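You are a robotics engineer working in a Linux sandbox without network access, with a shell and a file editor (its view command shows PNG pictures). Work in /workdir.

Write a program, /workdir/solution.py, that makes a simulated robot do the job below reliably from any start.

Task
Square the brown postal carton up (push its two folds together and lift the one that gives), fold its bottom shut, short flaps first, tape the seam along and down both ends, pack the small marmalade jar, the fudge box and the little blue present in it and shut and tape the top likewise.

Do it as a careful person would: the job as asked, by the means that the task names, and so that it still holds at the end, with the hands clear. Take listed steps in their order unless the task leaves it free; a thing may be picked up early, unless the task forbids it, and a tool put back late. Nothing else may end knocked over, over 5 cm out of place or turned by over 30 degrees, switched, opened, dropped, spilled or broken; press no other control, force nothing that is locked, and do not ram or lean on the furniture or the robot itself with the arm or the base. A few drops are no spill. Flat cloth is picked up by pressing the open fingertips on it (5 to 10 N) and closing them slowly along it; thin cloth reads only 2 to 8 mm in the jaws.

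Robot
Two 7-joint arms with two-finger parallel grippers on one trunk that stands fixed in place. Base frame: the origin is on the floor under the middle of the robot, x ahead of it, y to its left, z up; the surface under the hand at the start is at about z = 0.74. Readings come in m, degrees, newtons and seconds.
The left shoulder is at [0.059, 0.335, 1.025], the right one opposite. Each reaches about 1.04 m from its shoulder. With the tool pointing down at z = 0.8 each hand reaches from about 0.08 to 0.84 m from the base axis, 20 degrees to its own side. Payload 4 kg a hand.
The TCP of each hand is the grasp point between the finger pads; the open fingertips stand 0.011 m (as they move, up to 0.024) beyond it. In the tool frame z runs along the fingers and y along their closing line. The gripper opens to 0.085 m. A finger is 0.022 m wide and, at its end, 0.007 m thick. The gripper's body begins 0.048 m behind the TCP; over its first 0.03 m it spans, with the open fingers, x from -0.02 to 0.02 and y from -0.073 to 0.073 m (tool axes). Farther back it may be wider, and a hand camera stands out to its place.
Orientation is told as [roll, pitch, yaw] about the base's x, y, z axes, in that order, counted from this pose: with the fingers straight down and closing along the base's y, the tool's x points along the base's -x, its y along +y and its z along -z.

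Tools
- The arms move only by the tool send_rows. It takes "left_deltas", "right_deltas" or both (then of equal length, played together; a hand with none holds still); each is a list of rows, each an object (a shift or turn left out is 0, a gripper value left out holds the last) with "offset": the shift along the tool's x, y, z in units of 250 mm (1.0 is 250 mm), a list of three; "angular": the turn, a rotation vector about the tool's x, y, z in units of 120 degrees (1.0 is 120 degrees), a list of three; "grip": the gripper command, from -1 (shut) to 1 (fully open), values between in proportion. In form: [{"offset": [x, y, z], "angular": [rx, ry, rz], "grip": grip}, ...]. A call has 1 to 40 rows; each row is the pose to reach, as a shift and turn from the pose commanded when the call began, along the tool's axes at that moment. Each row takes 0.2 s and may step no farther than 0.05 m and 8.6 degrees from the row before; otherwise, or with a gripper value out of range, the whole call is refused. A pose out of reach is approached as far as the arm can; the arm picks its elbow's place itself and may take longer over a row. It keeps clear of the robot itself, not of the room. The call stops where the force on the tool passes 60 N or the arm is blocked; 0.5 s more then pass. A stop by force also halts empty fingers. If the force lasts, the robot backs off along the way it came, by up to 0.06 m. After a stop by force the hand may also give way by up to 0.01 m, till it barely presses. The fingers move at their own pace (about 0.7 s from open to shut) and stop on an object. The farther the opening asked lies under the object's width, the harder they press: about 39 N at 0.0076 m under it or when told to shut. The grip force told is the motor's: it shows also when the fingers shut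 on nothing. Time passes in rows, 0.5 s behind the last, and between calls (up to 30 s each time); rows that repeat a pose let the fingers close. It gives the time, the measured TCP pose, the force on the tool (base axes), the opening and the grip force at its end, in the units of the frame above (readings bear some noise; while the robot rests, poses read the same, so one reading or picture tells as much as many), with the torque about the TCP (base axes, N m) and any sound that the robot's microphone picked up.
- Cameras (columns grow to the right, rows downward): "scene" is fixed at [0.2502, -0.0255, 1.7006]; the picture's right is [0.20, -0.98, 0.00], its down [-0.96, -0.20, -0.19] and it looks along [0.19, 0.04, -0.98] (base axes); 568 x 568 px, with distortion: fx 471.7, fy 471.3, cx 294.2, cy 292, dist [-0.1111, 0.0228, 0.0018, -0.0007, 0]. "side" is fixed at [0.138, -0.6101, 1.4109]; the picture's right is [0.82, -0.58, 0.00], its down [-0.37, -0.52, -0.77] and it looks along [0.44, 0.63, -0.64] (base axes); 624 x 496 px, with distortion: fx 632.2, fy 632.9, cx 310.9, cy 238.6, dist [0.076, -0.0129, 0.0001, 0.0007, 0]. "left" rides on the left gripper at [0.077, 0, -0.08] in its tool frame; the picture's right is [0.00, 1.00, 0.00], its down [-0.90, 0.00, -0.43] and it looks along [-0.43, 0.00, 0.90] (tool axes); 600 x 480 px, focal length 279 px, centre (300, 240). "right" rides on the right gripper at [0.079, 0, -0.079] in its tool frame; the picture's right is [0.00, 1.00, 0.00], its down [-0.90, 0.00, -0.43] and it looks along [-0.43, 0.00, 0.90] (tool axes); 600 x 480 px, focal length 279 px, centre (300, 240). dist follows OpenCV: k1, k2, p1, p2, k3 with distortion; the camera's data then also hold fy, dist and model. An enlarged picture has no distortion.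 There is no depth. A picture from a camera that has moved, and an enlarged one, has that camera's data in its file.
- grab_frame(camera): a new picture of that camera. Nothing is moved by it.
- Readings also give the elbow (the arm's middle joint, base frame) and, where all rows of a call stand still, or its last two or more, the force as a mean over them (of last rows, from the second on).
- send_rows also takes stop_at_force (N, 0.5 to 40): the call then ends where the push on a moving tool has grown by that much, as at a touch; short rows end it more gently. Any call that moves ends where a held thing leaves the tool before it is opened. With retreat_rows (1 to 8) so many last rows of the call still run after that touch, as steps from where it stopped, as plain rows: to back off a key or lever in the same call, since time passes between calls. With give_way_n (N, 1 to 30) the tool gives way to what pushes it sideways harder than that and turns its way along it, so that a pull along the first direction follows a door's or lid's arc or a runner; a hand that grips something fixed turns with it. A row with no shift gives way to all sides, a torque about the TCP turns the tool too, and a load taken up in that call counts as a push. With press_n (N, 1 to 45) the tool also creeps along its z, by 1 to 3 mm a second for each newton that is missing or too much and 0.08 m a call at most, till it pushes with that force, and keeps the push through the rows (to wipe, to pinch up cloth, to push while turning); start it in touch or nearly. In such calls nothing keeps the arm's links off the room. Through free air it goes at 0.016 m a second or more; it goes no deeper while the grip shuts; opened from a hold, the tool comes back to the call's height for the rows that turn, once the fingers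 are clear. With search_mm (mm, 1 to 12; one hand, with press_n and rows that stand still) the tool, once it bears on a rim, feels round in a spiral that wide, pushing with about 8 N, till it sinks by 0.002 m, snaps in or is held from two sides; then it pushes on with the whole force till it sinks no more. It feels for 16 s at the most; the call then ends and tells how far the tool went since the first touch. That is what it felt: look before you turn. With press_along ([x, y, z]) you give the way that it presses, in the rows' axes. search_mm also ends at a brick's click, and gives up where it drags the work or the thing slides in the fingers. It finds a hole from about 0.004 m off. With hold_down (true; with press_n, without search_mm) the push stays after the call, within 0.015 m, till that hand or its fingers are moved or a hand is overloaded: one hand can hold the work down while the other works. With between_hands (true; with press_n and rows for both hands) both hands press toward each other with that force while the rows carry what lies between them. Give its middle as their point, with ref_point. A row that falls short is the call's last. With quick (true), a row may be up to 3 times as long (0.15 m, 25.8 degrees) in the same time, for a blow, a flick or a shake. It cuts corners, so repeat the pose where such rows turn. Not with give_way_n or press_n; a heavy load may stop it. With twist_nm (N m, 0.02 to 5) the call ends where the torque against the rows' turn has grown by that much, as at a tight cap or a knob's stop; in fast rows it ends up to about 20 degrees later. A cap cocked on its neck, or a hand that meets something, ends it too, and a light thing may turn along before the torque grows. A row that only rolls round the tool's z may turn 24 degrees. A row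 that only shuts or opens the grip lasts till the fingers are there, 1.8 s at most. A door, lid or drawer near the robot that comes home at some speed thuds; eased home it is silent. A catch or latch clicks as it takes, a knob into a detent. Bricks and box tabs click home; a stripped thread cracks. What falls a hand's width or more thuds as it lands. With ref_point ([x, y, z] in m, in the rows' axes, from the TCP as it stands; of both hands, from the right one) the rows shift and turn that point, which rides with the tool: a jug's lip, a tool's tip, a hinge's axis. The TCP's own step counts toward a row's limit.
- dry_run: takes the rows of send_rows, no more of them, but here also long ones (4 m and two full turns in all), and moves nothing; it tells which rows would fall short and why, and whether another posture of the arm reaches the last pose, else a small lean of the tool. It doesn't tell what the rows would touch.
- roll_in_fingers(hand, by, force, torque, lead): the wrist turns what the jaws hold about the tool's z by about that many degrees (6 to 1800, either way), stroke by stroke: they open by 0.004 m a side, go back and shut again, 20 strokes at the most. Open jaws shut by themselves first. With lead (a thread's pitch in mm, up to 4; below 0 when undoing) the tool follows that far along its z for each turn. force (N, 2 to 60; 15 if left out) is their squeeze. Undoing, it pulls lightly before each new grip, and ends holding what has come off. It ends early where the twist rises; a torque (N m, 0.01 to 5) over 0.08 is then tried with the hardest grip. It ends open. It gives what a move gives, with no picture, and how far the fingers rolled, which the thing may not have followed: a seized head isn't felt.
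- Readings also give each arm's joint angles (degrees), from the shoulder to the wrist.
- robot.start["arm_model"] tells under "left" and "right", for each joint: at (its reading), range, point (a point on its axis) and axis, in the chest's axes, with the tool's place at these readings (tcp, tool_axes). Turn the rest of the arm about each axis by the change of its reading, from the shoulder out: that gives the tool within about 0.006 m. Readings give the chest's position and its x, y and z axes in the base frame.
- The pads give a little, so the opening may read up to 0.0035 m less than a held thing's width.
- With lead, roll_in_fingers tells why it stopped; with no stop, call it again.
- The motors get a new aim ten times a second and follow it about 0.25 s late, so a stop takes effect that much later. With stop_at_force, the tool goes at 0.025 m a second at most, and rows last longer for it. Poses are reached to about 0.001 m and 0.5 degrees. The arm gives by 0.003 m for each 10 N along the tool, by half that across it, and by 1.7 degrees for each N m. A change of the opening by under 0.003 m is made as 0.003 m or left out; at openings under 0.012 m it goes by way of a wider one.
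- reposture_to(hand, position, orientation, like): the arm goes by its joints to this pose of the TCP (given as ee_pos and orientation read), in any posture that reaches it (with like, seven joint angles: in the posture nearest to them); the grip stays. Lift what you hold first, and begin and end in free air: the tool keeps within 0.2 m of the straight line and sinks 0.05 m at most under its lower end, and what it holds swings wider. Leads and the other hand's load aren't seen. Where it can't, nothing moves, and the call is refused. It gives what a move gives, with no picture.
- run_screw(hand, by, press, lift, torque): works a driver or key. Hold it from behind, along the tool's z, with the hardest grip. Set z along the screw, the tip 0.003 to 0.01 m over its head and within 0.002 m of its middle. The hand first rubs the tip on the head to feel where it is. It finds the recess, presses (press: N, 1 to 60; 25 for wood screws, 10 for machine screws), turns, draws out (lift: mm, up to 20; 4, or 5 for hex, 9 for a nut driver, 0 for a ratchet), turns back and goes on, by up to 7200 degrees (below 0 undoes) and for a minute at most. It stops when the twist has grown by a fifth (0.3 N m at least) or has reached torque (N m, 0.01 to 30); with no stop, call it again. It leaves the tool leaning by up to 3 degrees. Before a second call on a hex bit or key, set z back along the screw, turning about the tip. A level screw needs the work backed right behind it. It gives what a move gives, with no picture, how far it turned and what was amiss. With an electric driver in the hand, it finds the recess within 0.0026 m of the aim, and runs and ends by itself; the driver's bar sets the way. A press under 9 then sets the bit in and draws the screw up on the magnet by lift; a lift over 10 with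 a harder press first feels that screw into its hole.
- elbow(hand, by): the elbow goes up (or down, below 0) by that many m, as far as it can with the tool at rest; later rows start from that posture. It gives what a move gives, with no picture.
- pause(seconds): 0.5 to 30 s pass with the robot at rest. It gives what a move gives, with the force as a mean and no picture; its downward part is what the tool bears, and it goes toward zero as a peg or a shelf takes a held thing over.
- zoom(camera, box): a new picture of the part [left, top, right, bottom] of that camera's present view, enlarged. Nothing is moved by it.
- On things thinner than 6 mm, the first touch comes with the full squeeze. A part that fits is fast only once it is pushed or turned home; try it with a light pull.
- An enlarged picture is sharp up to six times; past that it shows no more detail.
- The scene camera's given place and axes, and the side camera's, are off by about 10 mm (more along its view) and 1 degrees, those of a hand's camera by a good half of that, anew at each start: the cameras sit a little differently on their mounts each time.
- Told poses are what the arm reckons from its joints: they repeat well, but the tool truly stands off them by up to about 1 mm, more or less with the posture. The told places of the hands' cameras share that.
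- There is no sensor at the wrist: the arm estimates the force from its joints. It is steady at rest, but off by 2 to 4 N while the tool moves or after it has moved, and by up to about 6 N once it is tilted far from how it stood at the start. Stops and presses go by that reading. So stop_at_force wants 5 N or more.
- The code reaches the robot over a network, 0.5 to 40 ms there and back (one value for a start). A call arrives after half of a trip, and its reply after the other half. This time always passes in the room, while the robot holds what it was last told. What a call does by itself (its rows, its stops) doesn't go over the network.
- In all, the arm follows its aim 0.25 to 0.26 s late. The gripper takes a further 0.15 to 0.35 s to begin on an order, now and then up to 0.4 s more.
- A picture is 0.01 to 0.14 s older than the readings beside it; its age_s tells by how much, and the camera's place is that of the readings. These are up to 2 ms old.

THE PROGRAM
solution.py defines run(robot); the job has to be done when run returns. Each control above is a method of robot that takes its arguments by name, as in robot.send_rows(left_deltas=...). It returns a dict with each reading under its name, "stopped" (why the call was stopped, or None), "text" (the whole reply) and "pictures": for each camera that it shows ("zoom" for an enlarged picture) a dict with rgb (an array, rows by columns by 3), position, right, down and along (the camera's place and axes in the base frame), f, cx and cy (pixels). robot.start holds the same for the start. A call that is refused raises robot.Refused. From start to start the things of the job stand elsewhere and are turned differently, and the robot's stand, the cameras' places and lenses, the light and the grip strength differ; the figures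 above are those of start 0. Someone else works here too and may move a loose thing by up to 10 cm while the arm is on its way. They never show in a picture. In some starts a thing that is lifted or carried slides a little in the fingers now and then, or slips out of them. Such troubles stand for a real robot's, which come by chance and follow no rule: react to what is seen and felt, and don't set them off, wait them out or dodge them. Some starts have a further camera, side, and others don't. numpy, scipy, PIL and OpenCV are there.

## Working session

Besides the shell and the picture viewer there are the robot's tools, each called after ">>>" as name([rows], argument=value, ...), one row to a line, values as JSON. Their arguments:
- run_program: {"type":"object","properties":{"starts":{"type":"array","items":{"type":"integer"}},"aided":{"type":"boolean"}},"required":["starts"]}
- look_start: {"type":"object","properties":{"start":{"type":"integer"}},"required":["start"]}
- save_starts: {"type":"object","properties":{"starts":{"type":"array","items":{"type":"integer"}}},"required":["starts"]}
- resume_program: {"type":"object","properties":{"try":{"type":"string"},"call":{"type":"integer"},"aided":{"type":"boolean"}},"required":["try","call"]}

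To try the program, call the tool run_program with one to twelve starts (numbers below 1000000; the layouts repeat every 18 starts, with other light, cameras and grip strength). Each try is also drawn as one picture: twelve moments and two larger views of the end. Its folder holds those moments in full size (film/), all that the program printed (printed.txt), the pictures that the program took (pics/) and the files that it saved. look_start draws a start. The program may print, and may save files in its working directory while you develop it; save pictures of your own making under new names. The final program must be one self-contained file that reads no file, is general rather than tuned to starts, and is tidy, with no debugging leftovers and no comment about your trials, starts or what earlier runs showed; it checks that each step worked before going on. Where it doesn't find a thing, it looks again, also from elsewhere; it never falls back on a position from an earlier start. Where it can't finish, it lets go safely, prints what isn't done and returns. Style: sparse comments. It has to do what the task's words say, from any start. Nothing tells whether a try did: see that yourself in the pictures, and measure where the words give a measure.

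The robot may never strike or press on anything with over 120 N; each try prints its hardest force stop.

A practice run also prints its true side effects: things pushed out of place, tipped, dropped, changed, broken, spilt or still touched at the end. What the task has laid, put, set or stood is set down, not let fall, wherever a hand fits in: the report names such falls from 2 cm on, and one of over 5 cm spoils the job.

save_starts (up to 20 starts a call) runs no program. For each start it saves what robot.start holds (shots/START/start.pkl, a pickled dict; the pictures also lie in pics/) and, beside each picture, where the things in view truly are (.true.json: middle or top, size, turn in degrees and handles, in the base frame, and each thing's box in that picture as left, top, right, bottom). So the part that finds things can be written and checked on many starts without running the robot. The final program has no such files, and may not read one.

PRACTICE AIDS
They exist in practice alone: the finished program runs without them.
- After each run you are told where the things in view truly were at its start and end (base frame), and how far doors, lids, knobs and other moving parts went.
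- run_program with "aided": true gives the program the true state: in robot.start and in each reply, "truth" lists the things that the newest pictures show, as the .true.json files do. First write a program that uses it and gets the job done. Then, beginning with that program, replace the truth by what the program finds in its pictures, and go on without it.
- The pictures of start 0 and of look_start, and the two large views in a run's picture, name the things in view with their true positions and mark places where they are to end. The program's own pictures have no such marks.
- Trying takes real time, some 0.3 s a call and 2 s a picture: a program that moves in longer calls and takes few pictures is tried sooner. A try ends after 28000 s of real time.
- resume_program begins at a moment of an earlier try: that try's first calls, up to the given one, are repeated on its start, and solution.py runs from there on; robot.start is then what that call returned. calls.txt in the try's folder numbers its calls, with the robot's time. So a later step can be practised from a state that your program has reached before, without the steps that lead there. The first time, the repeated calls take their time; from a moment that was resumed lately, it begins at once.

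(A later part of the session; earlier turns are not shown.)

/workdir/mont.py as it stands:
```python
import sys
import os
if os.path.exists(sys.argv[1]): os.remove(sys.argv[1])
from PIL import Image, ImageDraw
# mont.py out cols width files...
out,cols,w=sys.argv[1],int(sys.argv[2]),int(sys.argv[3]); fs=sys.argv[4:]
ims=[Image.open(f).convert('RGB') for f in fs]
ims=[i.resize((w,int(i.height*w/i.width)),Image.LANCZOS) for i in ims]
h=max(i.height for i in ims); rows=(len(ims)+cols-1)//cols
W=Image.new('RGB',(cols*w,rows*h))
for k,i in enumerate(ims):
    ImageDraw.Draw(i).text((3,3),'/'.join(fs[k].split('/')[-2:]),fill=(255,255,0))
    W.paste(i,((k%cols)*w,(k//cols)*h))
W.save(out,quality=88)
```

```bash
cd /workdir && cat src/see.py; cat src/dev.py
```

```text
def ramp(a, low, high):
    return np.clip((a - low) / (high - low), 0, 1).astype(np.float32)


def sample(image, uv):
    return cv2.remap(image, uv.astype(np.float32), None, cv2.INTER_LINEAR)


def corners(*ranges):
    return np.array(np.meshgrid(*ranges, indexing="ij"), float).reshape(len(ranges), -1).T


def grid(half, step):
    g = np.arange(-round(half / step), round(half / step) + 1) * step
    return np.dstack(np.meshgrid(g, g, [0.0], indexing="ij"))


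def circle(r, n):
    return r * np.array([(cos(a), sin(a), 0) for a in np.arange(n) * 360 / n])


class Camera:
    """A hand's camera: its colour cast, taken from the table, and how it sits off its told place."""

    def __init__(self, picture):
        px = cv2.GaussianBlur(picture["rgb"].astype(np.float32), (0, 0), 1)[:300].reshape(-1, 3)
        px = px[px.min(1) >= np.percentile(px.min(1), 60)]
        px = px[px.max(1) <= max(245, np.percentile(px.max(1), 10))]
        self.white = np.median(px / px.mean(1, keepdims=True), 0)
        self.offset = np.eye(4)


class View:
    def __init__(self, reply, hand, camera, shade=False):
        p = reply["pictures"][hand]
        self.camera = camera
        self.told = pose(p["position"], np.c_[p["right"], p["down"], p["along"]])
        self.f, self.middle = p["f"], vec(p["cx"], p["cy"])
        raw = cv2.GaussianBlur(p["rgb"].astype(np.float32), (0, 0), 0.7)
        self.rgb = raw / camera.white
        r, g, b = cv2.split(self.rgb)
        light = r + g + b + 30
        red, yellow = (r - g) / light, (g - b) / light
        thin, wide = (light / cv2.morphologyEx(light, cv2.MORPH_CLOSE, np.ones((k, k), np.uint8)) for k in (5, 17))
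        gold = ramp(yellow - np.maximum(red, 0), 0.03, 0.07)
        pale = ramp(np.hypot(red, yellow), 0.06, 0.04) * ramp(light / np.percentile(light, 90), 0.35, 0.45)
        glare = ramp(raw[..., 1], 235, 250)
        self.maps = {"brown": ramp(np.minimum(red, yellow), 0.022, 0.045) * ramp(np.maximum(red, yellow), 0.13, 0.11),
                     "red": ramp(red - np.maximum(2 * yellow, 0), 0.035, 0.07), "blue": ramp(-yellow, 0.045, 0.08),
                     "groove": ramp(wide, 0.72, 0.58), "gold": gold, "lid": np.maximum(gold, glare),
                     "pale": np.maximum(pale, glare), "warm": ramp(np.minimum(red, yellow), 0.012, 0.025), "line": ramp(thin, 0.96, 0.86),
                     "orange": ramp(np.minimum(2 * red, yellow), 0.09, 0.12)}
        if shade:
            self.maps["pale"] = ramp(b / np.percentile(g, 90), 0.07, 0.12) * ramp(abs(b / (r + 1) - 0.72), 0.26, 0.2)
            self.maps["blue"] = ramp(-yellow, 0.02, 0.045)
        self.clear = np.ones(light.shape, np.float32)
        w = reply[hand + "_opening"] / 2
        for s in (1, -1):
            for part in (corners((-0.011, 0.011), (s * w, s * (w + 0.009)), (tip_length(2 * w), -0.03)),
                         np.r_[corners((-0.016, 0.016), (s * w, s * (w + 0.02)), [-0.025]),
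                               corners((-0.02, 0.02), (0, s * 0.073), [-0.062])]):
                hull = cv2.convexHull(self.project(apply(reading(reply, hand), part)).astype(np.int32))
                cv2.fillConvexPoly(self.clear, hull, 0)
        self.clear = cv2.erode(self.clear, np.ones((31, 31), np.uint8))

    def frame(self):
        return self.told @ self.camera.offset

    def project(self, P):
        Q = apply(inv(self.frame()), P)
        return self.f * Q[..., :2] / np.maximum(Q[..., 2:], 0.01) + self.middle

    def outline(self, parts, colour, reach):
        """Points on the convex parts' joint outline (as weights of corners), its normals, and the edge found there."""
        uv = self.project(parts).astype(np.float32)
        filled = np.zeros(self.clear.shape, np.float32)
        weights, normals, eye = [], [], np.eye(uv.size // 2).reshape(*uv.shape[:2], -1)
        for k, points in enumerate(uv):
            hull = cv2.convexHull(points, returnPoints=False).ravel()
            cv2.fillConvexPoly(filled, (16 * points[hull]).astype(np.int32), 1, shift=4)
            for i, j in zip(hull, np.roll(hull, -1)):
                d = points[j] - points[i]
                for t in np.linspace(0, 1, int(min(np.hypot(*d) / 6, 60)) + 1)[1:-1]:
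                    weights.append((1 - t) * eye[k, i] + t * eye[k, j])
                    normals.append(unit((d[1], -d[0])))
        weights, normals = np.array(weights), np.array(normals)
        at = weights @ uv.reshape(-1, 2)
        steps = np.arange(-reach - 4, reach + 5)
        lines = at[:, None] + steps[:, None] * normals[:, None]
        keep = (sample(filled, lines)[:, reach + 6] < 0.5) & (sample(self.clear, lines).min(1) > 0.5)
        rise = cv2.filter2D(sample(self.maps[colour], lines), -1, vec(1, 1, 1, 0, -1, -1, -1)[None] / 3)
        best = np.argmax((rise - 0.2 * abs(steps) / reach)[:, 4:-4], 1) - reach
        slope = np.linalg.norm(np.gradient(sample(self.rgb, lines), axis=1), axis=2) ** 4 + 1e-6
        slope *= abs(steps - best[:, None]) <= 3
        found = at + (slope @ steps / slope.sum(1))[:, None] * normals
        seen = keep & (rise[:, 4:-4].max(1) > 0.4)
        return weights[seen], normals[seen], found[seen], keep.sum()


def carton_boards(shear, upper, lower):
    """The corners of the twelve boards about the middle; upper and lower are the (long, short) flaps' angles."""
    a, b = LENGTH / 2 * X, WIDTH / 2 * vec(sin(shear), cos(shear), 0)
    ring, boards = [-a - b, a - b, a + b, b - a], []
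    for k in range(4):
        p, q = ring[k], ring[(k + 1) % 4]
        along, half, height = unit(q - p), np.linalg.norm(q - p) / 2, HEIGHT / 2 - k % 2 * BOARD
        wall = pose((p + q) / 2, axes(Z, along)) @ pose(-BOARD / 2 * Y)
        boards.append(apply(wall, corners((-half, half), (-BOARD / 2, BOARD / 2), (-height, height))))
        for s, angles in ((1, upper), (-1, lower)):
            flap = corners((BOARD - half, half - BOARD), (-BOARD / 2, BOARD / 2), (0, s * FLAP))
            boards.append(apply(wall @ pose(s * height * Z, turn(X, -s * angles[k % 2])), flap))
    return np.array(boards)


def carton_at(F, lying, shear, long, short, lower):
    """The carton's boards resting on the level frame, with the upper (or near) flaps at the long and short angles."""
    roll = -90 if shear > 80 else shear
    boards = carton_boards(shear, (long, short), (lower, lower))
    if lying:
        boards = boards @ (turn(Y, -90) @ turn(Z, roll)).T
    return apply(F, boards - Z * boards[..., 2].min())


def fit_outline(views, colour, model, guess, spread, reaches=(20, 10, 5, 3)):
    """Fits the model's numbers to the views. Also returns the share of its outline that lies on the colour's edge."""
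    x = np.zeros(len(guess))
    for reach in reaches:
        edges = [v.outline(model(guess + x * spread), colour, reach) for v in views]

        def misses(x):
            P = model(guess + x * spread).reshape(-1, 3)
            return np.concatenate([np.sum((v.project(w @ P) - found) * n, 1) for v, (w, n, found, _) in zip(views, edges)])

        def costs(x):
            e = misses(x) / (reach / 4)
            return np.r_[np.sign(e) * np.sqrt(np.log1p(e * e)), x]

        x = least_squares(costs, x, max_nfev=8).x
    return guess + x * spread, np.sum(abs(misses(x)) < 2) / max(sum(e[3] for e in edges), 40)


def search_carton(views, F, shape):
    """The frame around F at which most of the carton is seen brown."""
    boards = carton_at(np.eye(4), **shape).reshape(-1, 3)
    inner = boards.mean(0) + 0.88 * (boards - boards.mean(0))
    shifts = np.arange(-0.14, 0.141, 0.01)
    frames = [F @ flat(x, y, 0, yaw) for x, y, yaw in corners(shifts, shifts, range(-42, 43, 6))]
    P = np.array([apply(T, inner) for T in frames])
    brown = sum(sample(0.6 + v.clear * (v.maps["brown"] - 0.6), v.project(P)).mean(1) for v in views)
    return frames[brown.argmax()]


def find_leaflet(views, table):
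    """The frame at the foot of the leaflet that leans behind the work, x into its face, known by its eight drawings."""
    columns = np.arange(-1.5, 2) * 0.102
    drawn = corners([0], np.r_[columns - 0.028, columns + 0.028], (0.052, 0.096, 0.2))
    blank = np.r_[corners([0], np.linspace(-0.2, 0.2, 9), (0.02, 0.135)), corners([0], (-0.26, -0.21, 0.21, 0.26), (0.05, 0.09))]

    def share(frames, points):
        P = points @ frames[:, :3, :3].transpose(0, 2, 1) + frames[:, None, :3, 3]
        sums = sum(sample(np.dstack([v.clear * v.maps["warm"], v.clear]), v.project(P)).sum(1) for v in views)
        return sums[:, 0] / (sums[:, 1] + 10)

    best = vec(0.68, -0.17, 0)
    for step in (vec(0.015, 0.02, 3), vec(0.003, 0.004, 1)):
        places = best + step * corners(*[range(-11, 12)] * 3)
        frames = np.array([flat(x, y, table, yaw) for x, y, yaw in places]) @ pose(R=turn(Y, 27))
        score = share(frames, drawn) - 2 * share(frames, blank)
        best = places[score.argmax()]
    log("leaflet", best, score.max())
    return frames[score.argmax()] if score.max() > 0.4 else None


def from_above(views, colour, middle, half, step):
    """A colour's map on the level plane through the middle, by preference from the steepest view."""
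    P = grid(half, step) + middle
    total = weight = 0
    for v in views:
        uv, d = v.project(P), v.frame()[:3, 3] - P
        w = sample(v.clear, uv) * (d[..., 2] / np.linalg.norm(d, axis=2)) ** 8
        total, weight = total + w * sample(v.maps[colour], uv), weight + w
    return (total / (weight + 1e-9)).astype(np.float32)


def oblong(P, x, y):
    return np.maximum(abs(P[..., 0]) - x, abs(P[..., 1]) - y)


def disc(P, r):
    return np.hypot(P[..., 0], P[..., 1]) - r


# How things look from above: their radius, the turn that repeats them, and (colour, height, shape) patches.
LOOKS = {
    "carton": (0.25, 180, [("brown", 0.008, lambda P: oblong(P, 0.131, 0.178))]),
    "gun": (0.16, 360, [("red", 0.054, lambda P: disc(P - (0.059, 0.025, 0), 0.036)),
                        ("line", 0.054, lambda P: abs(disc(P - (0.059, 0.025, 0), 0.037)) - 0.001),
                        ("red", 0.045, lambda P: oblong(P - (-0.063, 0, 0), 0.064, 0.011))]),
    "jar": (0.04, 1, [("lid", 0.06, lambda P: disc(P, 0.026)),
                      ("gold", 0.06, lambda P: abs(disc(P, 0.014)) - 0.012)]),
    "fudge box": (0.065, 180, [("pale", 0.036, lambda P: oblong(P, 0.045, 0.024)),
                               ("line", 0.036, lambda P: abs(oblong(P, 0.041, 0.02)) - 0.001)]),
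    "present": (0.065, 180, [("blue", 0.039, lambda P: oblong(abs(P) - (0.0245, 0.015, 0), 0.018, 0.011))]),
}
FOUND = 0.33


def match(views, name, middle, span, step, yaws):
    """The level frame within span of the middle at which the thing's looks fit best, and how well."""
    radius, _, patches = LOOKS[name]
    scores, spot = 0, grid(radius, step)
    for colour, height, shape in patches:
        image = from_above(views, colour, middle + height * Z, radius + span, step)
        layers = []
        for yaw in yaws:
            d = shape(spot @ turn(Z, yaw))
            inside = ramp(d, step / 2, -step / 2)
            beside = ramp(d, 0.004 + 2 * step, 0.004) - inside
            layers.append(cv2.matchTemplate(image, inside / inside.sum() - beside / beside.sum(), cv2.TM_CCORR))
        scores = scores + np.array(layers) / len(patches)
    peak = np.unravel_index(scores.argmax(), scores.shape)
    good = np.argwhere(scores > scores.max() - 0.015)
    k, i, j = good[abs(good - peak).max(1) <= 6].mean(0)
    x, y = middle[:2] + (vec(i, j) - (scores.shape[1] - 1) / 2) * step
    return flat(x, y, middle[2], np.interp(k, range(len(yaws)), yaws)), scores.max()


def find(views, name, middle, span):
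    radius, period, _ = LOOKS[name]
    step = 0.005 if name == "carton" else 0.002
    T, _ = match(views, name, middle, span, step, np.arange(-period / 2, period / 2, 4))
    return match(views, name, T[:3, 3], 4 * step, step / 2, yaw_of(T) + np.arange(-5, 6))


# The gun's frame has its origin in the roller, x from the handle to the roller and z up as the gun lies.
ROLLER, HUB, GUN_MIDDLE = 0.0115, vec(-0.107, 0.059, 0.025), vec(-0.165, 0.034, 0)
GUN_HULL = np.r_[HUB + circle(0.053, 24), HUB + circle(0.053, 24) - 0.052 * Z, corners([-0.295], (0.023, 0.045), (-0.016, 0.016)),
                 corners([ROLLER], (-0.01, 0.02), (-0.029, 0.027)), corners([-0.17], [0.02], [-0.029])]


def search_gun(views, middle, span):
    """The frame of a gun that has fallen, by an ever finer random search for its handle, roll and hub."""
    along = np.linspace(-0.29, -0.18, 4)
    handle, beside = corners(along, (0.026, 0.042), (-0.013, 0.013)), corners(along[:2], (0, 0.068), (-0.035, 0.035))
    roll, hub = np.r_[HUB + circle(0.05, 10) - 0.003 * Z, HUB + circle(0.05, 10) - 0.047 * Z], HUB + circle(0.03, 8)

    def likeness(v, M, p):
        def share(points, image):
            return sample(v.clear * image, v.project((points - GUN_MIDDLE) @ M + p[:, None])).mean(1)

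        red, sight = v.maps["red"], v.frame()[:3, 3] - p
        facing = ramp(np.sum(sight * M[:, 2], 1) / np.linalg.norm(sight, axis=1), 0.1, 0.3)
        return (share(handle, red - 0.1) - 0.5 * share(beside, red) + facing * share(hub, red - 0.5)
                + share(roll, np.maximum(v.maps["orange"], red) - 0.1))

    rng, n = np.random.default_rng(0), 30000
    R, p = Rot.from_quat(rng.normal(size=(n, 4))), middle + rng.uniform(-span, span, (n, 3))
    for spread in np.geomspace(1, 0.04, 14):
        M = R.as_matrix().transpose(0, 2, 1)
        p[:, 2] = middle[2] - ((GUN_HULL - GUN_MIDDLE) @ M)[..., 2].min(1)
        score = np.mean([likeness(v, M, p) for v in views], 0)
        best = np.argsort(-score)[:300].repeat(20)
        G = pose(p[best[0]], M[best[0]].T) @ pose(-GUN_MIDDLE)
        noise = spread * rng.normal(size=(len(best), 6))
        R, p = R[best] * Rot.from_rotvec(noise[:, :3] * (1.2, 0.3, 0.3)), p[best] + 0.025 * noise[:, 3:]
    return G, score.max() / 2

import pickle
_LOG=open('log.txt','w')
def log(*a):
    _LOG.write(' '.join(str(np.round(x,4).tolist()) if isinstance(x,(np.ndarray,float)) else str(x) for x in a)+'\n'); _LOG.flush()
def save(name,r):
    p=next(iter(r['pictures'].values()))
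    cv2.imwrite(name+'.png',p['rgb'][...,::-1])
    pickle.dump(dict(p,truth=r.get('truth')),open(name+'.pkl','wb'))
def tr(r):
    return {t['name'].replace('brown postal carton','c').strip():t for t in r.get('truth',[])}
def extra(r):
    s=''
    for k in r:
        if not any(w in k for w in ('ee_pos','orientation','force','torque','opening','joint','elbow','chest','truth','pictures','text','clock','stopped','arm_model')): s+=' !%s:%s'%(k,r[k])
    if r['stopped']: s+=' STOP '+r['stopped'][11:75]
    return s
class Spy:
    def __init__(s,robot): s.r=robot; s.start=robot.start; s.Refused=robot.Refused; s.n=0; s.last=robot.start; s.truths=[]
    def __getattr__(s,k):
        def f(**kw):
            r=getattr(s.r,k)(**kw); s.n+=1
            if k not in('grab_frame','zoom','dry_run') and extra(r): log('   #%d'%s.n,extra(r)); open('texts.txt','a').write(r['text'][:600]+'\n\n')
            if 'left_opening' in r: s.last=r
            if k=='grab_frame':
                s.truths.append(tr(r))
                c=kw['camera']; p=r['pictures'][c]; cv2.imwrite('g%03d_%s.png'%(s.n,c),p['rgb'][...,::-1])
                pickle.dump(dict({**s.last,**r},pictures={c:{a:b for a,b in p.items() if a!='rgb'}}),open('g%03d_%s.pkl'%(s.n,c),'wb'))
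            return r
        return f
def state(b,tag=''):
    r=b.last; T=tr(r)
    s='#%d %s'%(getattr(b.robot,'n',0),tag)
    if 'c' in T: s+=' C%s y%s t%s'%(T['c']['centre'],T['c'].get('yaw'),T['c'].get('tilt'))
    s+=' '+' '.join('%s=%d'%(''.join(w[0] for w in n.split()[1:]),round(t['now'])) for n,t in sorted(T.items()) if 'now' in t and abs(t['now'])>2.5 and abs(t['now']-90)>1.5 and n not in('c left wall','c right wall'))
    s+=' FL%s FR%s'%(np.round(r['left_wrist_force']).astype(int).tolist(),np.round(r['right_wrist_force']).astype(int).tolist())
    if 'red tape gun' in T and b.opening('right')<0.03 and b.opening('right')>0.015: s+=' g%s'%(apply(inv(b.measured('right')),T['red tape gun']['centre'])*1000).round().astype(int).tolist()
    log(s)
def joints(b): log('   q',*[np.round(b.last[h+'_joint angles']).astype(int).tolist() for h in HANDS])
def snap(b,name,cams=('side',)):
    for c in cams:
        r=b.robot.grab_frame(camera=c); save(name+'_'+c,r)
        if 'truth' in r: b.last['truth']=r['truth']
def gun(b,tag=''):
    r=b.last; T=tr(r); g=T.get('red tape gun',{})
    s='#%d %s gun %s y%s t%s FR%s TR%s op%.4f q%s'%(getattr(b.robot,'n',0),tag,g.get('centre'),g.get('yaw'),g.get('tilt'),r['right_wrist_force'],r['right_torque'],r['right_opening'],np.round(r['right_joint angles']).astype(int).tolist())
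    if g: s+=' inhand %s'%apply(inv(b.measured('right')),g['centre']).round(3).tolist()
    s+=' '.join(str(T[n]) for n in T if 'tape' in n and 'gun' not in n)
    log(s)
def zoom(b,name,P,w=220,cam='side'):
    if not hasattr(b,'cam'): b.cam=b.robot.grab_frame(camera=cam)['pictures'][cam]
    p=b.cam
    d=np.asarray(P)-p['position']; u,v=p['f']*(d@p['right'])/(d@p['along'])+p['cx'],p['f']*(d@p['down'])/(d@p['along'])+p['cy']
    r=b.robot.zoom(camera=cam,box=[int(u-w/2),int(v-w/2),int(u+w/2),int(v+w/2)]); save(name,r)

QUIET=[False]
def dbg(j,tag,*a):
    if QUIET[0]: return
    b=j.bot; state(b,str(tag)+' '+' '.join(str(np.round(x,4).tolist()) for x in a))
    m=[(h,np.round(b.last[h+'_joint angles']).astype(int).tolist()) for h in HANDS if b.arms[h].margin(np.array(b.last[h+'_joint angles']))<12]
    if m: log('   near limit',m)

def seen_truth(j):
    T={}
    for t in j.bot.robot.truths[-2:]: T.update(t)
    return T
def fitted(j,p,share):
    T=seen_truth(j); s=''
    if 'c' in T and 'c back wall' in T:
        m=(np.array(T['c']['centre'])+T['c back wall']['centre'])/2
        s='err %s yaw %s shear %.0f'%(((p[:2]-m[:2])*1000).round(1),T['c']['yaw'],T['c back wall']['now']-90)
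        s+=' '+' '.join('%s=%d'%(''.join(w[0] for w in n.split()[1:]),round(t['now'])) for n,t in sorted(T.items()) if 'flap' in n and abs(t['now'])>2.5 and abs(t['now']-90)>1.5)
    log('  #%d fit'%j.bot.robot.n,p[:2].round(3),p[2:].round(1),'%.2f'%share,s)
def spotted(j,name,F,score,ease):
    t=[v for k,v in seen_truth(j).items() if name in k and 'tray' not in k]; s=''
    if t:
        D=inv(flat(*t[0]['centre'],t[0]['yaw'])@pose((-.023,-.017,0) if name=='gun' else (0,0,0)))@F
        s='err %s %.0f'%((D[:2,3]*1000).round(1),wrap(yaw_of(D),LOOKS[name][1]))
    log('  #%d spot'%j.bot.robot.n,name,F[:2,3].round(3),'%.0f score %.2f ease %.0f'%(yaw_of(F),score,ease),s)
def mark(j,name):
    log('==',name,'#%d'%j.bot.robot.n,j.bot.last['clock'])
    d={k:v for k,v in j.__dict__.items() if k not in('bot','cameras')}; d['cams']={h:c.__dict__ for h,c in j.cameras.items()}
    pickle.dump((name,d),open('state%d.pkl'%j.bot.robot.n,'wb'))
def resumed(j,steps):
    if not STATE: return steps[:UPTO]
    import base64
    name,d=pickle.loads(base64.b64decode(STATE))
    for h,c in d.pop('cams').items(): j.cameras[h].__dict__.update(c)
    j.__dict__.update(d)
    return steps[[n for n,_ in steps].index(name):][:UPTO]
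def fell(j,G,score):
    t=[v for T in j.bot.robot.truths[-3:] for k,v in T.items() if 'gun' in k]; s=''
    if t: t=t[0]; s='true yaw %d tilt %d handle err %s'%(t['yaw'],t['tilt'],((apply(G,(-.2355,.034,0))-t['handles'][0])*1000).round())
    log('  #%d fallen'%j.bot.robot.n,apply(G,GUN_MIDDLE).round(3),'yaw %.0f tilt %.0f gy_z %.1f score %.2f'%(yaw_of(G),np.degrees(np.arccos(G[2,2])),G[2,1],score),s)
```

```bash
cd /workdir && cat lg.sh sm.sh; ls runs | tail -12; bash lg.sh 059_start4/ 200 | sed -n '/pack the present/,$p'
```

```text
# lg.sh 052_start3/ [width]
cat runs/$1*log.txt | grep -v "near limit" | sed 's/ C\[.*t90//; s/, /,/g' | awk '/!heard/{sub(/.*!heard:/,""); h=$0; next} {print $0, h; h=""}' | cut -c1-${2:-150}
# sm.sh run : short summary of the logs
for d in runs/$1*; do echo "### $d $(tail -1 $d/calls.txt) snaps $(grep -c snap $d/log.txt): $(head -c 150 $d/printed.txt)"; bash lg.sh $(basename $d)/ 200 | grep -E "SLIP|STOP|fallen|inside|taped|jam|reach|thud|crack|placed|\] 0\.[0-6][0-9] |spot.*score 0\.[0-3]" | grep -v "force on the tool changed" | sed 's/FL\[.*FR\[[-0-9,]*\]//; s/ *[lrfb][tb]f=[-0-9]*//g; s/,approached as far as the arm can//; s/(1 is at the shoulder)//; s/\([0-9]\.[0-9][0-9][0-9]\)[0-9]*/\1/g; s/  */ /g' | cut -c1-110 | tr '\n' '|'; echo; done
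055_start5
055_start6
055_start8
056_start5
057_start5
058_start5
059_start0
059_start10
059_start13
059_start3
059_start4
059_start9
== pack the present #274 674.9 
  #276 spot present [0.557,0.246] -30 score 0.76 ease 65 err [0.5 1.2] -0 
  #279 spot present [0.557,0.246] -30 score 0.76 ease 0 err [0.5 1.2] -0 
#280 grasp 0.052 20.1  FL[0,0,2] FR[0,1,0] 
   #281  STOP row 6 (left hand): the held thing left the tool; the commanded p 
SLIP present 
inside present [0.0672,-0.0442,-0.0] -78.1984 5.331842e-05 
  #287 spot present [0.548,0.246] -32 score 0.75 ease 63 err [1. 1.] -0 
  #290 spot present [0.548,0.246] -32 score 0.76 ease 0 err [1. 1.] -0 
#291 grasp 0.052 20.2  FL[0,-1,2] FR[-2,-1,0] 
#295 placed 0.0  FL[0,-3,5] FR[-1,-1,0] 
inside present [0.0477,-0.034,-0.0] -3.9256 0.6957823 
  #303 fit [0.435,-0.172] [12.3,-0.0,0.3] 0.93 err [-0.2  1.1] yaw 12.0 shear -0  
== fold the top #303 731.0 
inside jar [-0.0363,-0.0023,-0.0] 0.2115 0.91962826 
inside jar [-0.0083,-0.002,-0.0] 0.2115 0.91170824 
  #316 fit [0.435,-0.173] [12.3,0.1,0.3] 0.92 err [-0.4  1. ] yaw 12.0 shear -0  
#319 short  ltf=142 rtf=139 FL[-1,2,6] FR[1,2,2] 
  #326 fit [0.435,-0.173] [12.2,0.5,0.1] 0.98 err [0.2 0.9] yaw 12.0 shear -0 ltf=87 rtf=85 
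#329 long  ftf=87 FL[1,-4,10] FR[-2,4,10] 
  #334 fit [0.435,-0.172] [12.2,0.3,51.7] 0.98 err [0.9 1. ] yaw 12.0 shear -0 btf=52 ftf=51 ltf=88 rtf=87 
== tape the top #334 818.4 
#338 hold   FL[1,-2,12] FR[-2,0,-1] 
  #340 spot gun [0.416,-0.603] 1 score 0.78 ease 64 err [ 0.2 -1.1] 0 
  #343 spot gun [0.418,-0.604] 1 score 0.51 ease 0 err [ 2.2 -2.1] 0 
#344 grasp 0.022 20.5  FL[0,0,12] FR[-2,-1,-1] g[36,-17,4] 
hub [-0.1049,0.0575,0.0264,-0.1073,0.2996,-0.0] 0.9765 
#350 [0.135,0.02,-16.0] [-0.0,0.0003,-0.0004]  FL[0,0,12] FR[-1,1,-5] g[39,-18,5] 
#351 [0.13,-0.051,-16.0] [-0.0007,0.0006,-0.0004]  FL[0,0,13] FR[-4,0,-4] g[39,-18,5] 
slid [0.0024,0.0,0.0002,-0.151,-2.3675,-0.1042] 1.0 
#353 [0.109,-0.05,-16.0] [0.0049,-0.0007,-0.0008]  FL[0,0,12] FR[3,2,-6] g[39,-19,6] rip
#354 [0.107,-0.05,-16.0] [0.0052,-0.0005,-0.0012]  FL[0,0,12] FR[3,1,-6] g[39,-19,6] 
#355 [0.105,-0.05,-16.0] [0.0059,-0.0011,-0.001]  FL[0,0,12] FR[3,3,-4] g[39,-19,7] 
#356 [0.103,-0.05,-16.0] [0.0063,-0.0007,-0.0012]  FL[0,0,13] FR[3,2,-5] g[39,-20,6] snap,rip
#357 [0.103,-0.012,-16.0] [0.0048,-0.0016,-0.002]  FL[0,0,12] FR[3,3,-6] g[39,-20,6] snap,rip
#358 [0.1015,0.0145,-10.0] [-0.0013,0.0004,0.0008]  FL[0,0,12] FR[-2,2,-4] g[41,-18,6] rip,rip
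#359 [0.0935,0.0105,-6.0] [-0.0014,0.0006,0.0037]  FL[0,0,12] FR[-2,4,4] g[41,-18,6] 
#360 [0.02,0.0107,5.0] [-0.0011,0.0011,0.0029]  FL[0,0,12] FR[0,2,2] g[41,-17,5] rip,rip
   #361  STOP row 3 (left hand): the held thing left the tool; the commanded p 
#366 [-0.075,0.0092,18.0] [-0.0019,0.0018,0.0042]  FL[-4,4,18] FR[-2,2,-3] g[40,-17,6] rip,rip,rip
slid [0.0006,-0.0005,-0.0001,0.3975,0.7787,0.6082] 1.0 
#368 [-0.0965,0.0045,40.0] [0.0011,0.0018,0.005]  FL[-3,3,18] FR[1,2,1] g[39,-18,5] rip
#369 [-0.13,-0.014,55.0] [-0.0005,0.0001,0.0039]  FL[-3,3,18] FR[-3,2,-2] g[43,-17,7] 
#370 [-0.109,-0.014,56.0] [-0.0071,0.0025,0.0011]  FL[-3,3,17] FR[-8,1,-3] g[45,-14,6] rip
#371 [-0.109,-0.046,56.0] [-0.005,0.0022,0.0026]  FL[-3,3,17] FR[-8,0,-2] g[44,-13,6] rip
#372 [-0.116,-0.048,38.0] [-0.0011,0.0012,0.0035]  FL[-3,3,17] FR[-4,1,-5] g[45,-14,6] 
#373 [-0.114,-0.048,32.0] [-0.0045,0.0018,0.0041]  FL[-3,2,17] FR[-7,0,-2] g[45,-14,6] 
#374 [-0.112,-0.048,26.0] [-0.0079,0.0036,0.0062]  FL[-3,2,17] FR[-10,0,1] g[45,-12,5] 
#375 [-0.109,-0.048,20.0] [-0.0095,0.0045,0.0076]  FL[-2,2,17] FR[-9,0,5] g[45,-11,4] 
slid [0.0108,0.0002,-0.001,-0.565,-20.4178,0.1708] 1.0 snap
  #384 spot gun [0.415,-0.604] 1 score 0.77 ease 64 err [-0.2 -1.4] 0 
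```

```bash
cd /workdir && for r in 059_start9 059_start3 059_start10 055_start1; do echo "## $r"; bash lg.sh $r/ 200 | grep -E "^#[0-9]+ (grasp 0.02|\[(0.10[0-9]*,-0.0[15]|-0\.1))|slid" | sed 's/FL\[[-0-9,]*\] //; s/ *[lrfb][tb]f=[-0-9]*//g' ; done | cut -c1-120
```

```text
## 059_start9
#63 grasp 0.0221 22.5  FR[2,1,1] g[34,-18,3] 
slid [-0.0007,0.001,0.0007,-0.5932,0.7625,-0.4173] 1.0 
#72 [0.109,-0.05,-16.0] [0.0051,-0.0007,-0.0015]  FR[4,0,-6] g[35,-18,2] rip
#73 [0.107,-0.05,-16.0] [0.0051,-0.0002,-0.0014]  FR[6,1,-6] g[35,-18,2] 
#74 [0.105,-0.05,-16.0] [0.0054,-0.0001,-0.0014]  FR[5,1,-7] g[34,-18,3] 
#75 [0.103,-0.05,-16.0] [0.006,-0.0002,-0.0011]  FR[7,0,-6] g[34,-19,3] 
#76 [0.103,-0.012,-16.0] [0.0045,-0.0008,-0.0016]  FR[6,-2,-6] g[35,-19,3] rip,rip
slid [0.0001,0.0005,-0.0002,-0.0347,0.8425,-0.6527] 1.0 
#88 [-0.13,-0.014,55.0] [-0.001,-0.0001,-0.0007]  FR[2,-1,-5] g[34,-17,2] rip
#89 [-0.109,-0.014,56.0] [-0.0052,0.0021,-0.0021]  FR[-4,-5,-2] g[36,-14,2] rip
#90 [-0.107,-0.014,56.0] [-0.0068,0.0025,-0.002]  FR[-6,-6,-2] g[36,-14,1] 
#91 [-0.107,-0.046,56.0] [-0.0056,0.0026,-0.0019]  FR[-3,-3,-3] g[36,-15,2] rip
#92 [-0.114,-0.048,38.0] [-0.0025,0.0007,-0.0008]  FR[-2,-4,-6] g[37,-15,2] snap
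slid [0.0022,0.0008,0.0002,-0.3973,-1.9821,-0.0636] 1.0 
#234 grasp 0.0221 23.2  FR[3,0,0] g[33,-17,3] 
slid [-0.0004,0.001,-0.0001,-0.7677,0.7692,-0.6621] 1.0 
#243 [0.109,-0.05,-16.0] [0.0057,-0.0013,-0.0007]  FR[7,0,-6] g[33,-18,3] rip
#244 [0.107,-0.05,-16.0] [0.006,-0.0018,-0.0004]  FR[9,-1,-6] g[33,-18,2] 
#245 [0.105,-0.05,-16.0] [0.0061,-0.0014,-0.0011]  FR[9,0,-6] g[33,-19,3] 
#246 [0.103,-0.05,-16.0] [0.0064,-0.0012,-0.0007]  FR[9,0,-6] g[33,-18,3] 
#247 [0.103,-0.012,-16.0] [0.0053,-0.0014,-0.002]  FR[6,-1,-8] g[33,-19,3] rip,rip
slid [-0.0,0.001,0.0001,0.0245,0.9005,-0.8249] 1.0 
#260 [-0.13,-0.014,55.0] [0.0001,0.0009,0.0003]  FR[2,-2,-5] g[33,-17,1] 
#261 [-0.109,-0.014,56.0] [-0.0059,0.0023,-0.0012]  FR[-5,-4,-4] g[33,-16,1] rip
#262 [-0.109,-0.046,56.0] [-0.0053,0.0028,-0.0008]  FR[-4,-5,-2] g[33,-16,1] rip
#263 [-0.116,-0.048,38.0] [-0.0006,-0.0,-0.0014]  FR[2,-3,-6] g[33,-17,1] 
#264 [-0.114,-0.048,32.0] [-0.0041,0.0011,-0.0004]  FR[-3,-4,-4] g[33,-16,1] snap
slid [0.0012,0.0008,0.0003,-0.7223,0.136,-0.5605] 1.0 
## 059_start3
#75 grasp 0.022 28.7  FR[2,0,0] g[36,-17,5] 
slid [0.0001,0.0012,0.0007,-0.7879,0.3943,-0.5833] 1.0 
#84 [0.109,-0.05,-16.0] [0.0056,-0.0025,-0.0005]  FR[7,1,-8] g[36,-18,4] rip
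#85 [0.107,-0.05,-16.0] [0.0063,-0.0022,-0.0007]  FR[8,0,-8] g[36,-18,4] 
#86 [0.105,-0.05,-16.0] [0.0067,-0.002,-0.0007]  FR[8,0,-8] g[36,-19,4] 
#87 [0.103,-0.05,-16.0] [0.007,-0.002,-0.0004]  FR[8,0,-7] g[36,-19,5] 
#88 [0.103,-0.012,-16.0] [0.0061,-0.0016,-0.0012]  FR[5,0,-7] g[35,-20,4] rip,rip
slid [-0.0004,0.0011,-0.0002,-0.2727,1.2103,-1.0478] 1.0 
#105 [-0.13,-0.014,55.0] [-0.0005,-0.0,-0.0006]  FR[2,0,-6] g[36,-18,3] rip
#106 [-0.109,-0.014,56.0] [-0.0066,0.0035,-0.0014]  FR[-7,-3,-4] g[36,-16,3] rip
#107 [-0.109,-0.046,56.0] [-0.0057,0.003,-0.0007]  FR[-4,-2,-4] g[36,-16,2] rip
#108 [-0.116,-0.048,38.0] [-0.0025,0.0007,-0.0008]  FR[-2,-2,-7] g[36,-17,3] snap
slid [-0.0001,0.0007,0.0003,-0.5637,-0.8465,-0.4155] 1.0 
#262 grasp 0.022 27.7  FR[-2,0,1] g[38,-17,4] 
slid [0.0003,0.0007,-0.0001,-0.3059,-1.2782,-0.3154] 1.0 
#271 [0.109,-0.05,-16.0] [0.0059,-0.0005,-0.0015]  FR[7,0,-5] g[39,-19,5] rip
#272 [0.107,-0.05,-16.0] [0.0064,-0.0001,-0.002]  FR[8,-1,-5] g[38,-19,5] snap,rip
#273 [0.105,-0.05,-16.0] [0.0064,-0.0001,-0.0021]  FR[7,0,-6] g[39,-20,5] 
#274 [0.103,-0.05,-16.0] [0.0067,-0.0004,-0.0022]  FR[7,0,-5] g[39,-20,5] 
#275 [0.103,-0.012,-16.0] [0.0064,-0.0002,-0.0022]  FR[5,1,-7] g[39,-20,5] snap,rip
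slid [0.0002,0.0004,0.0003,0.0194,1.2928,-0.6389] 1.0 
#291 [-0.13,-0.014,55.0] [-0.0007,0.0011,-0.0001]  FR[2,-1,-5] g[39,-17,3] rip
#292 [-0.109,-0.014,56.0] [-0.0068,0.0036,-0.0012]  FR[-6,-2,-3] g[39,-15,3] rip
#293 [-0.109,-0.046,56.0] [-0.0057,0.0032,-0.001]  FR[-3,-2,-3] g[39,-14,3] rip
#294 [-0.116,-0.048,38.0] [-0.0026,0.0017,-0.0007]  FR[-3,-2,-5] g[39,-16,3] snap,rip,snap
slid [-0.0002,0.0003,-0.0001,-0.3321,-1.7727,-0.1196] 1.0 
## 059_start10
#64 grasp 0.022 35.3  FR[0,1,-1] g[37,-17,4] 
slid [-0.0008,0.0001,0.0009,-0.1601,0.8195,-0.1011] 1.0 
#73 [0.109,-0.05,-16.0] [0.0069,-0.0009,-0.0017]  FR[4,4,-9] g[36,-17,4] rip
#74 [0.107,-0.05,-16.0] [0.0078,-0.0007,-0.002]  FR[3,4,-9] g[36,-18,4] 
#75 [0.107,-0.012,-16.0] [0.0066,-0.0011,-0.0024]  FR[4,2,-8] g[36,-18,4] rip,rip
slid [-0.0004,-0.0001,-0.0001,-0.4697,0.5692,-0.3974] 1.0 
#87 [-0.13,-0.014,55.0] [-0.0005,0.0007,-0.0007]  FR[-1,2,-7] g[36,-18,3] rip
#88 [-0.109,-0.014,56.0] [-0.008,0.0024,-0.0018]  FR[-10,-1,-6] g[36,-17,3] rip
#89 [-0.109,-0.046,56.0] [-0.0071,0.0034,-0.0012]  FR[-10,-1,-5] g[35,-17,2] rip,rip
#90 [-0.116,-0.048,38.0] [-0.0022,0.0,-0.0012]  FR[-5,2,-7] g[35,-17,3] snap
slid [-0.0005,0.0,0.0001,0.1394,0.7723,0.1884] 1.0 
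#232 grasp 0.022 36.0  FR[-1,1,1] g[37,-17,4] 
slid [-0.0005,-0.0,0.0003,0.0146,0.3543,0.2556] 1.0 
#241 [0.109,-0.05,-16.0] [0.0073,-0.0003,-0.0011]  FR[4,2,-7] g[36,-18,4] rip
#242 [0.109,-0.012,-16.0] [0.0069,-0.0004,-0.0018]  FR[6,3,-10] g[37,-18,4] rip,rip
slid [-0.0001,-0.0001,0.0003,-0.1982,0.4071,-0.1662] 1.0 
#254 [-0.13,-0.014,55.0] [0.0001,-0.0002,-0.0004]  FR[0,2,-7] g[36,-17,4] rip
#255 [-0.109,-0.014,56.0] [-0.0086,0.0023,-0.0016]  FR[-10,-3,-3] g[37,-17,2] rip
#256 [-0.109,-0.046,56.0] [-0.0079,0.004,-0.0007]  FR[-10,-1,-5] g[36,-17,2] rip
#257 [-0.116,-0.048,38.0] [-0.0029,0.0005,-0.0004]  FR[-5,2,-6] g[36,-17,2] snap
slid [-0.0003,0.0002,-0.0004,0.1667,0.5775,0.2652] 1.0 
## 055_start1
#66 grasp 0.022 27.7  FR[0,1,1] g[38,-18,2] 
slid [0.0087,-0.0011,0.0001,1.2506,15.2683,-2.2355] 0.377 
#74 [0.109,-0.05,-16.0] [0.0061,-0.0006,-0.0006]  FR[6,1,-3] g[39,-18,3] rip
#75 [0.107,-0.05,-16.0] [0.0062,-0.0009,-0.0011]  FR[7,1,-2] g[38,-19,3] 
#76 [0.105,-0.05,-16.0] [0.0066,-0.0009,-0.0012]  FR[8,0,-3] g[38,-18,4] 
#77 [0.103,-0.05,-16.0] [0.007,-0.0005,-0.0011]  FR[7,1,-2] g[39,-19,4] 
#78 [0.103,-0.012,-16.0] [0.0058,-0.0014,-0.0018]  FR[5,1,-4] g[38,-19,3] rip
slid [-0.0005,-0.0006,-0.0014,0.5942,0.6614,-0.5089] 1.0 
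#89 [-0.13,-0.014,55.0] [-0.0004,0.0001,0.0006] FR[1,0,-2] g[39,-17,0] rip
#90 [-0.109,-0.014,56.0] [-0.0072,0.0021,-0.0015]  FR[-7,-2,-1] g[39,-15,1] rip
#91 [-0.109,-0.046,56.0] [-0.006,0.0023,-0.0013]  FR[-5,-2,-1] g[38,-15,1] rip
#92 [-0.116,-0.048,38.0] [-0.003,0.0009,-0.0006]  FR[-3,-1,-4] g[38,-16,1] snap
slid [0.0007,0.0003,0.0009,-1.0216,-2.1073,0.0131] 0.9516 
#229 grasp 0.022 27.2  FR[1,2,2] g[37,-18,2] 
slid [-0.0001,-0.0002,-0.0014,0.2154,-1.0218,-0.3465] 0.9194 
#237 [0.109,-0.05,-16.0] [0.0063,0.0004,-0.0013]  FR[5,1,-4] g[37,-18,3] rip
#238 [0.107,-0.05,-16.0] [0.0064,0.0002,-0.0019]  FR[5,1,-5] g[37,-19,3] 
#239 [0.105,-0.05,-16.0] [0.0067,0.0002,-0.0018]  FR[6,2,-4] g[37,-18,3] 
#240 [0.103,-0.05,-16.0] [0.0076,-0.0002,-0.002]  FR[7,3,-3] g[37,-18,3] 
#241 [0.103,-0.012,-16.0] [0.0062,-0.0008,-0.0024]  FR[4,1,-5] g[37,-19,3] rip
slid [0.0004,-0.0006,-0.0005,0.2992,0.0343,-0.4676] 0.9831 
#252 [-0.13,-0.014,55.0] [-0.0008,0.0002,-0.0003]  FR[1,1,-4] g[37,-17,3] rip
#253 [-0.109,-0.014,56.0] [-0.007,0.003,-0.0018]  FR[-6,-2,-1] g[38,-15,1] rip
#254 [-0.109,-0.046,56.0] [-0.0063,0.0032,-0.0009]  FR[-6,-2,0] g[38,-15,1] rip
#255 [-0.116,-0.048,38.0] [-0.0028,0.0006,-0.0006]  FR[-2,0,-2] g[38,-15,1] snap
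slid [0.0002,0.0004,0.0013,-0.9808,-0.6615,0.2001] 0.9365 
```

```bash
cd /workdir && ls runs/059_start4/ | grep -v pkl | tail -22 | tr '\n' ' '; ls runs/059_start4/film; for r in runs/05[4-9]_*; do grep -A1 "grasp 0.02" $r/log.txt | sed 's/.* g\[/g[/' | grep -v "^--" | paste - - | cut -c1-80; done; ls runs/059_start4/pics | head -5
```

```text
g302_left.png g303_right.png g305_left.png g313_left.png g315_left.png g316_right.png g325_left.png g326_right.png g333_left.png g334_right.png g340_right.png g343_right.png g345_right.png g352_right.png g367_right.png g379_right.png g384_right.png log.txt pics printed.txt solution.py texts.txt 00_0s.png
01_28s.png
02_78s.png
03_115s.png
04_151s.png
05_222s.png
06_282s.png
07_402s.png
08_502s.png
09_638s.png
10_880s.png
11_961s.png
g[35, -17, 2]	hub [-0.106, 0.0566, 0.0264, -2.0841, -1.3762, 0.0] 0.7846
g[35, -17, 3]	hub [-0.1061, 0.0566, 0.0261, -2.8012, -1.0523, 0.0] 0.8182
g[37, -17, 4]	hub [-0.1078, 0.0586, 0.0235, -1.3192, -1.7177, 0.0] 0.9857
g[37, -17, 4]	hub [-0.1075, 0.058, 0.0232, -0.5882, -1.6588, 0.0] 1.0
g[36, -16, 4]	hub [-0.1066, 0.0579, 0.0255, -2.6414, 0.0891, 0.0] 0.9516
g[37, -16, 4]	hub [-0.1055, 0.0574, 0.0256, -2.575, -0.2308, 0.0] 0.9672
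g[38, -18, 2]	hub [-0.1057, 0.0563, 0.0251, -1.9305, -2.4465, 0.0] 0.9839
g[37, -18, 2]	hub [-0.1071, 0.0563, 0.0245, -1.5237, -2.1555, 0.0] 0.9524
g[36, -17, 5]	hub [-0.1058, 0.0568, 0.024, 0.949, 0.4396, 0.0] 0.9759
g[34, -17, 4]	hub [-0.1054, 0.0585, 0.0254, 0.3085, 3.8096, 0.0] 0.6977
g[36, -17, 4]	hub [-0.1065, 0.0577, 0.0247, 0.256, 0.8699, 0.0] 1.0
g[36, -17, 4]	hub [-0.1061, 0.0575, 0.0248, 0.2709, 1.0052, 0.0] 1.0
g[35, -17, 2]	hub [-0.1068, 0.0582, 0.0268, -1.6765, -1.2833, 0.0] 1.0
g[37, -17, 2]	hub [-0.1056, 0.0588, 0.0266, -2.3088, -1.0946, 0.0] 0.9688
g[36, -17, 4]	hub [-0.108, 0.0571, 0.0249, -0.9822, -2.4427, 0.0] 0.9846
g[36, -17, 4]	hub [-0.1084, 0.0574, 0.0246, -0.5051, -2.7456, 0.0] 0.9848
g[36, -17, 4]	hub [-0.1062, 0.058, 0.0242, 0.4067, 1.3667, 0.0] 0.9481
g[36, -16, 4]	hub [-0.1059, 0.0575, 0.0248, 0.1555, 1.2028, 0.0] 1.0
g[37, -17, 4]	hub [-0.1053, 0.0566, 0.0268, -0.1082, 0.4323, -0.0] 1.0
g[37, -17, 4]	hub [-0.1057, 0.0569, 0.0272, -0.2888, 0.1921, -0.0] 1.0
g[36, -17, 4]	hub [-0.1066, 0.0578, 0.0265, -0.1698, 0.1928, 0.0] 1.0
g[36, -17, 5]	hub [-0.1079, 0.0579, 0.0238, 0.1473, 0.2361, 0.0] 1.0
g[38, -17, 4]	hub [-0.1057, 0.0579, 0.0238, -0.3236, 0.0774, 0.0] 1.0
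g[36, -17, 4]	hub [-0.105, 0.0577, 0.0264, -0.1818, 0.3275, -0.0] 1.0
g[36, -17, 4]	hub [-0.105, 0.0582, 0.0268, -0.4706, 0.4305, 0.0] 1.0
g[36, -17, 4]	hub [-0.1049, 0.0575, 0.0264, -0.1073, 0.2996, -0.0] 0.9765
g[34, -18, 3]	hub [-0.1057, 0.0562, 0.0259, -0.316, -0.2108, 0.0001] 1.0
g[33, -17, 3]	hub [-0.1071, 0.0557, 0.0256, -0.1666, 0.0474, 0.0] 1.0
000_left.json
000_left.png
000_right.json
000_right.png
000_scene.json
```

```bash
cd /workdir && python3 mont.py v/a.jpg 2 700 runs/059_start4/film/10_880s.png runs/059_start4/film/11_961s.png runs/059_start4/g367_right.png runs/059_start4/g379_right.png && sed -n 366,380p runs/059_start4/calls.txt && ls runs/059_start4/pics | grep side | head -2
```

```text
366 893.5 s send_rows
367 893.5 s grab_frame
368 899.0 s send_rows
369 904.7 s send_rows
370 906.2 s send_rows
371 908.4 s send_rows
372 911.7 s send_rows
373 914.6 s send_rows
374 917.6 s send_rows
375 920.5 s send_rows
376 923.0 s send_rows
377 931.6 s send_rows
378 934.5 s send_rows
379 934.6 s grab_frame
380 942.0 s send_rows
000_side.json
000_side.png
```

View /workdir/v/a.jpg

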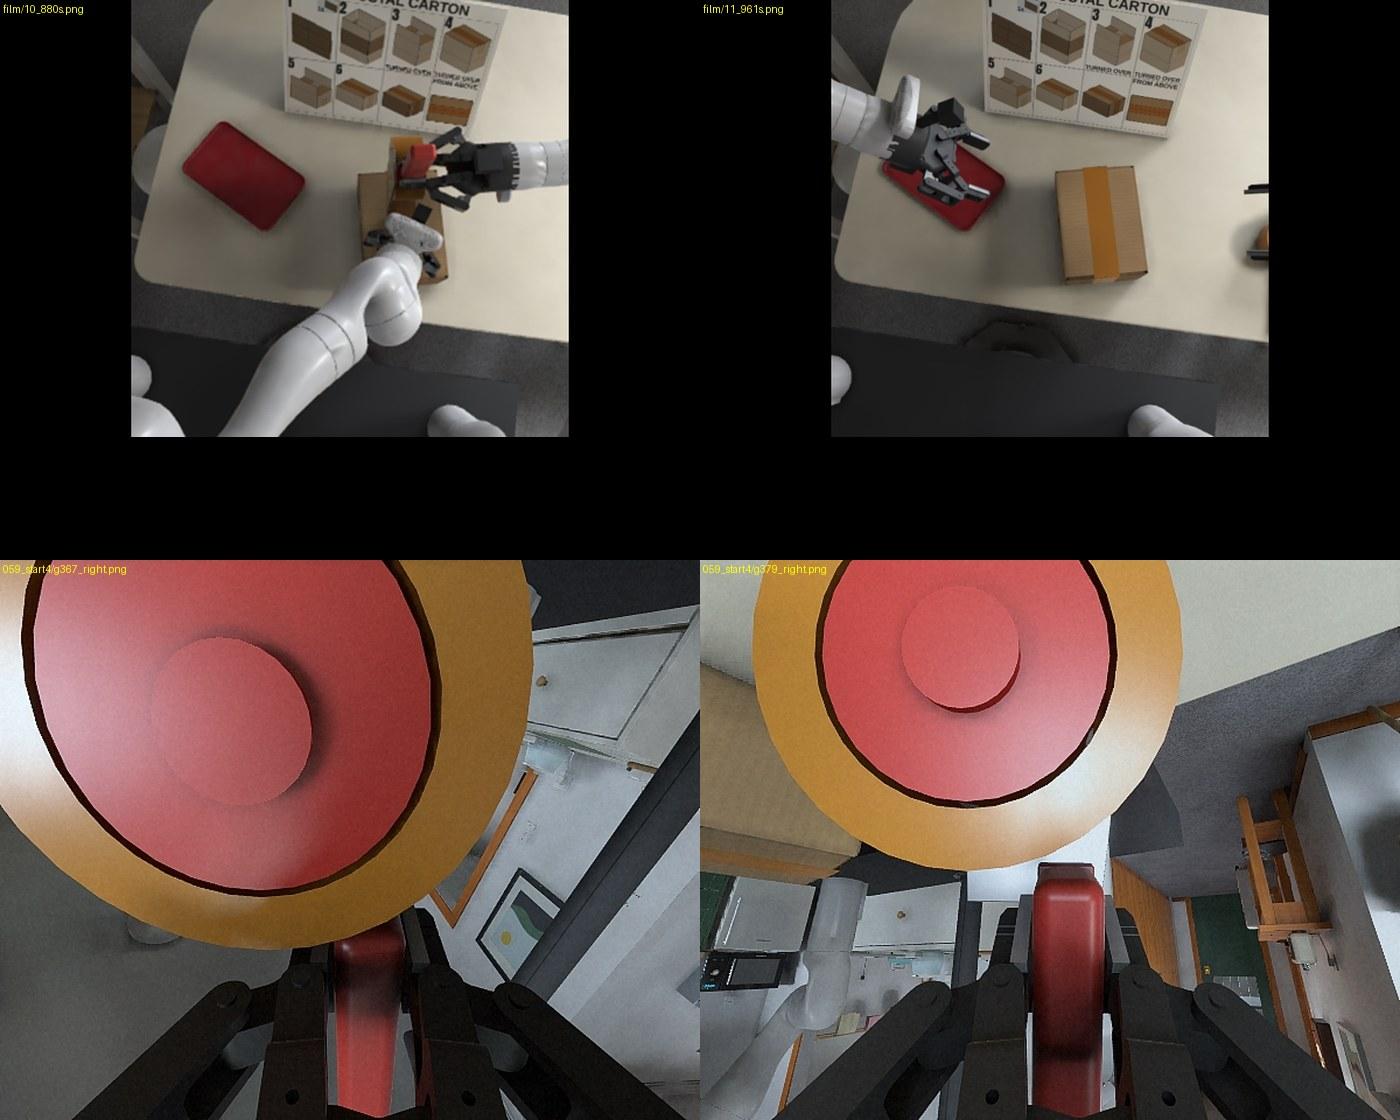

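```bash
cd /workdir; grep -n "#37[0-9]\|#36[0-9]" runs/059_start4/log.txt | grep -E "heard|STOP" | cut -c1-200; grep -m1 -A0 "left the tool" runs/059_start4/texts.txt | cut -c1-400; grep -h "STOP" runs/05[5-9]*/log.txt | sed 's/#[0-9]*//; s/row [0-9]*//; s/!heard:[a-z, ]* STOP/STOP/; s/[0-9.]\+/N/g' | cut -c1-70 | sort | uniq -c | sort -rn | head; grep -h -o "Stopped.*\|stopped.*" runs/059_start4/texts.txt | sort | uniq | head -8 | cut -c1-300
```

```text
162:   #360  !heard:rip, rip
164:   #361  STOP row 3 (left hand): the held thing left the tool; the commanded p
165:   #366  !heard:rip, rip, rip
168:   #368  !heard:rip
172:   #370  !heard:rip
175:   #371  !heard:rip
182:   #376  !heard:snap
     25      STOP  (left hand): the force on the tool changed by as much as 
      8      STOP  (left hand): the held thing left the tool; the commanded p
      3      STOP  (left hand): the force on the tool changed by as much as w
      1      STOP ght hand): the held thing left the tool; the commanded pose 
      1      STOP  (right hand): the held thing left the tool; the commanded
```

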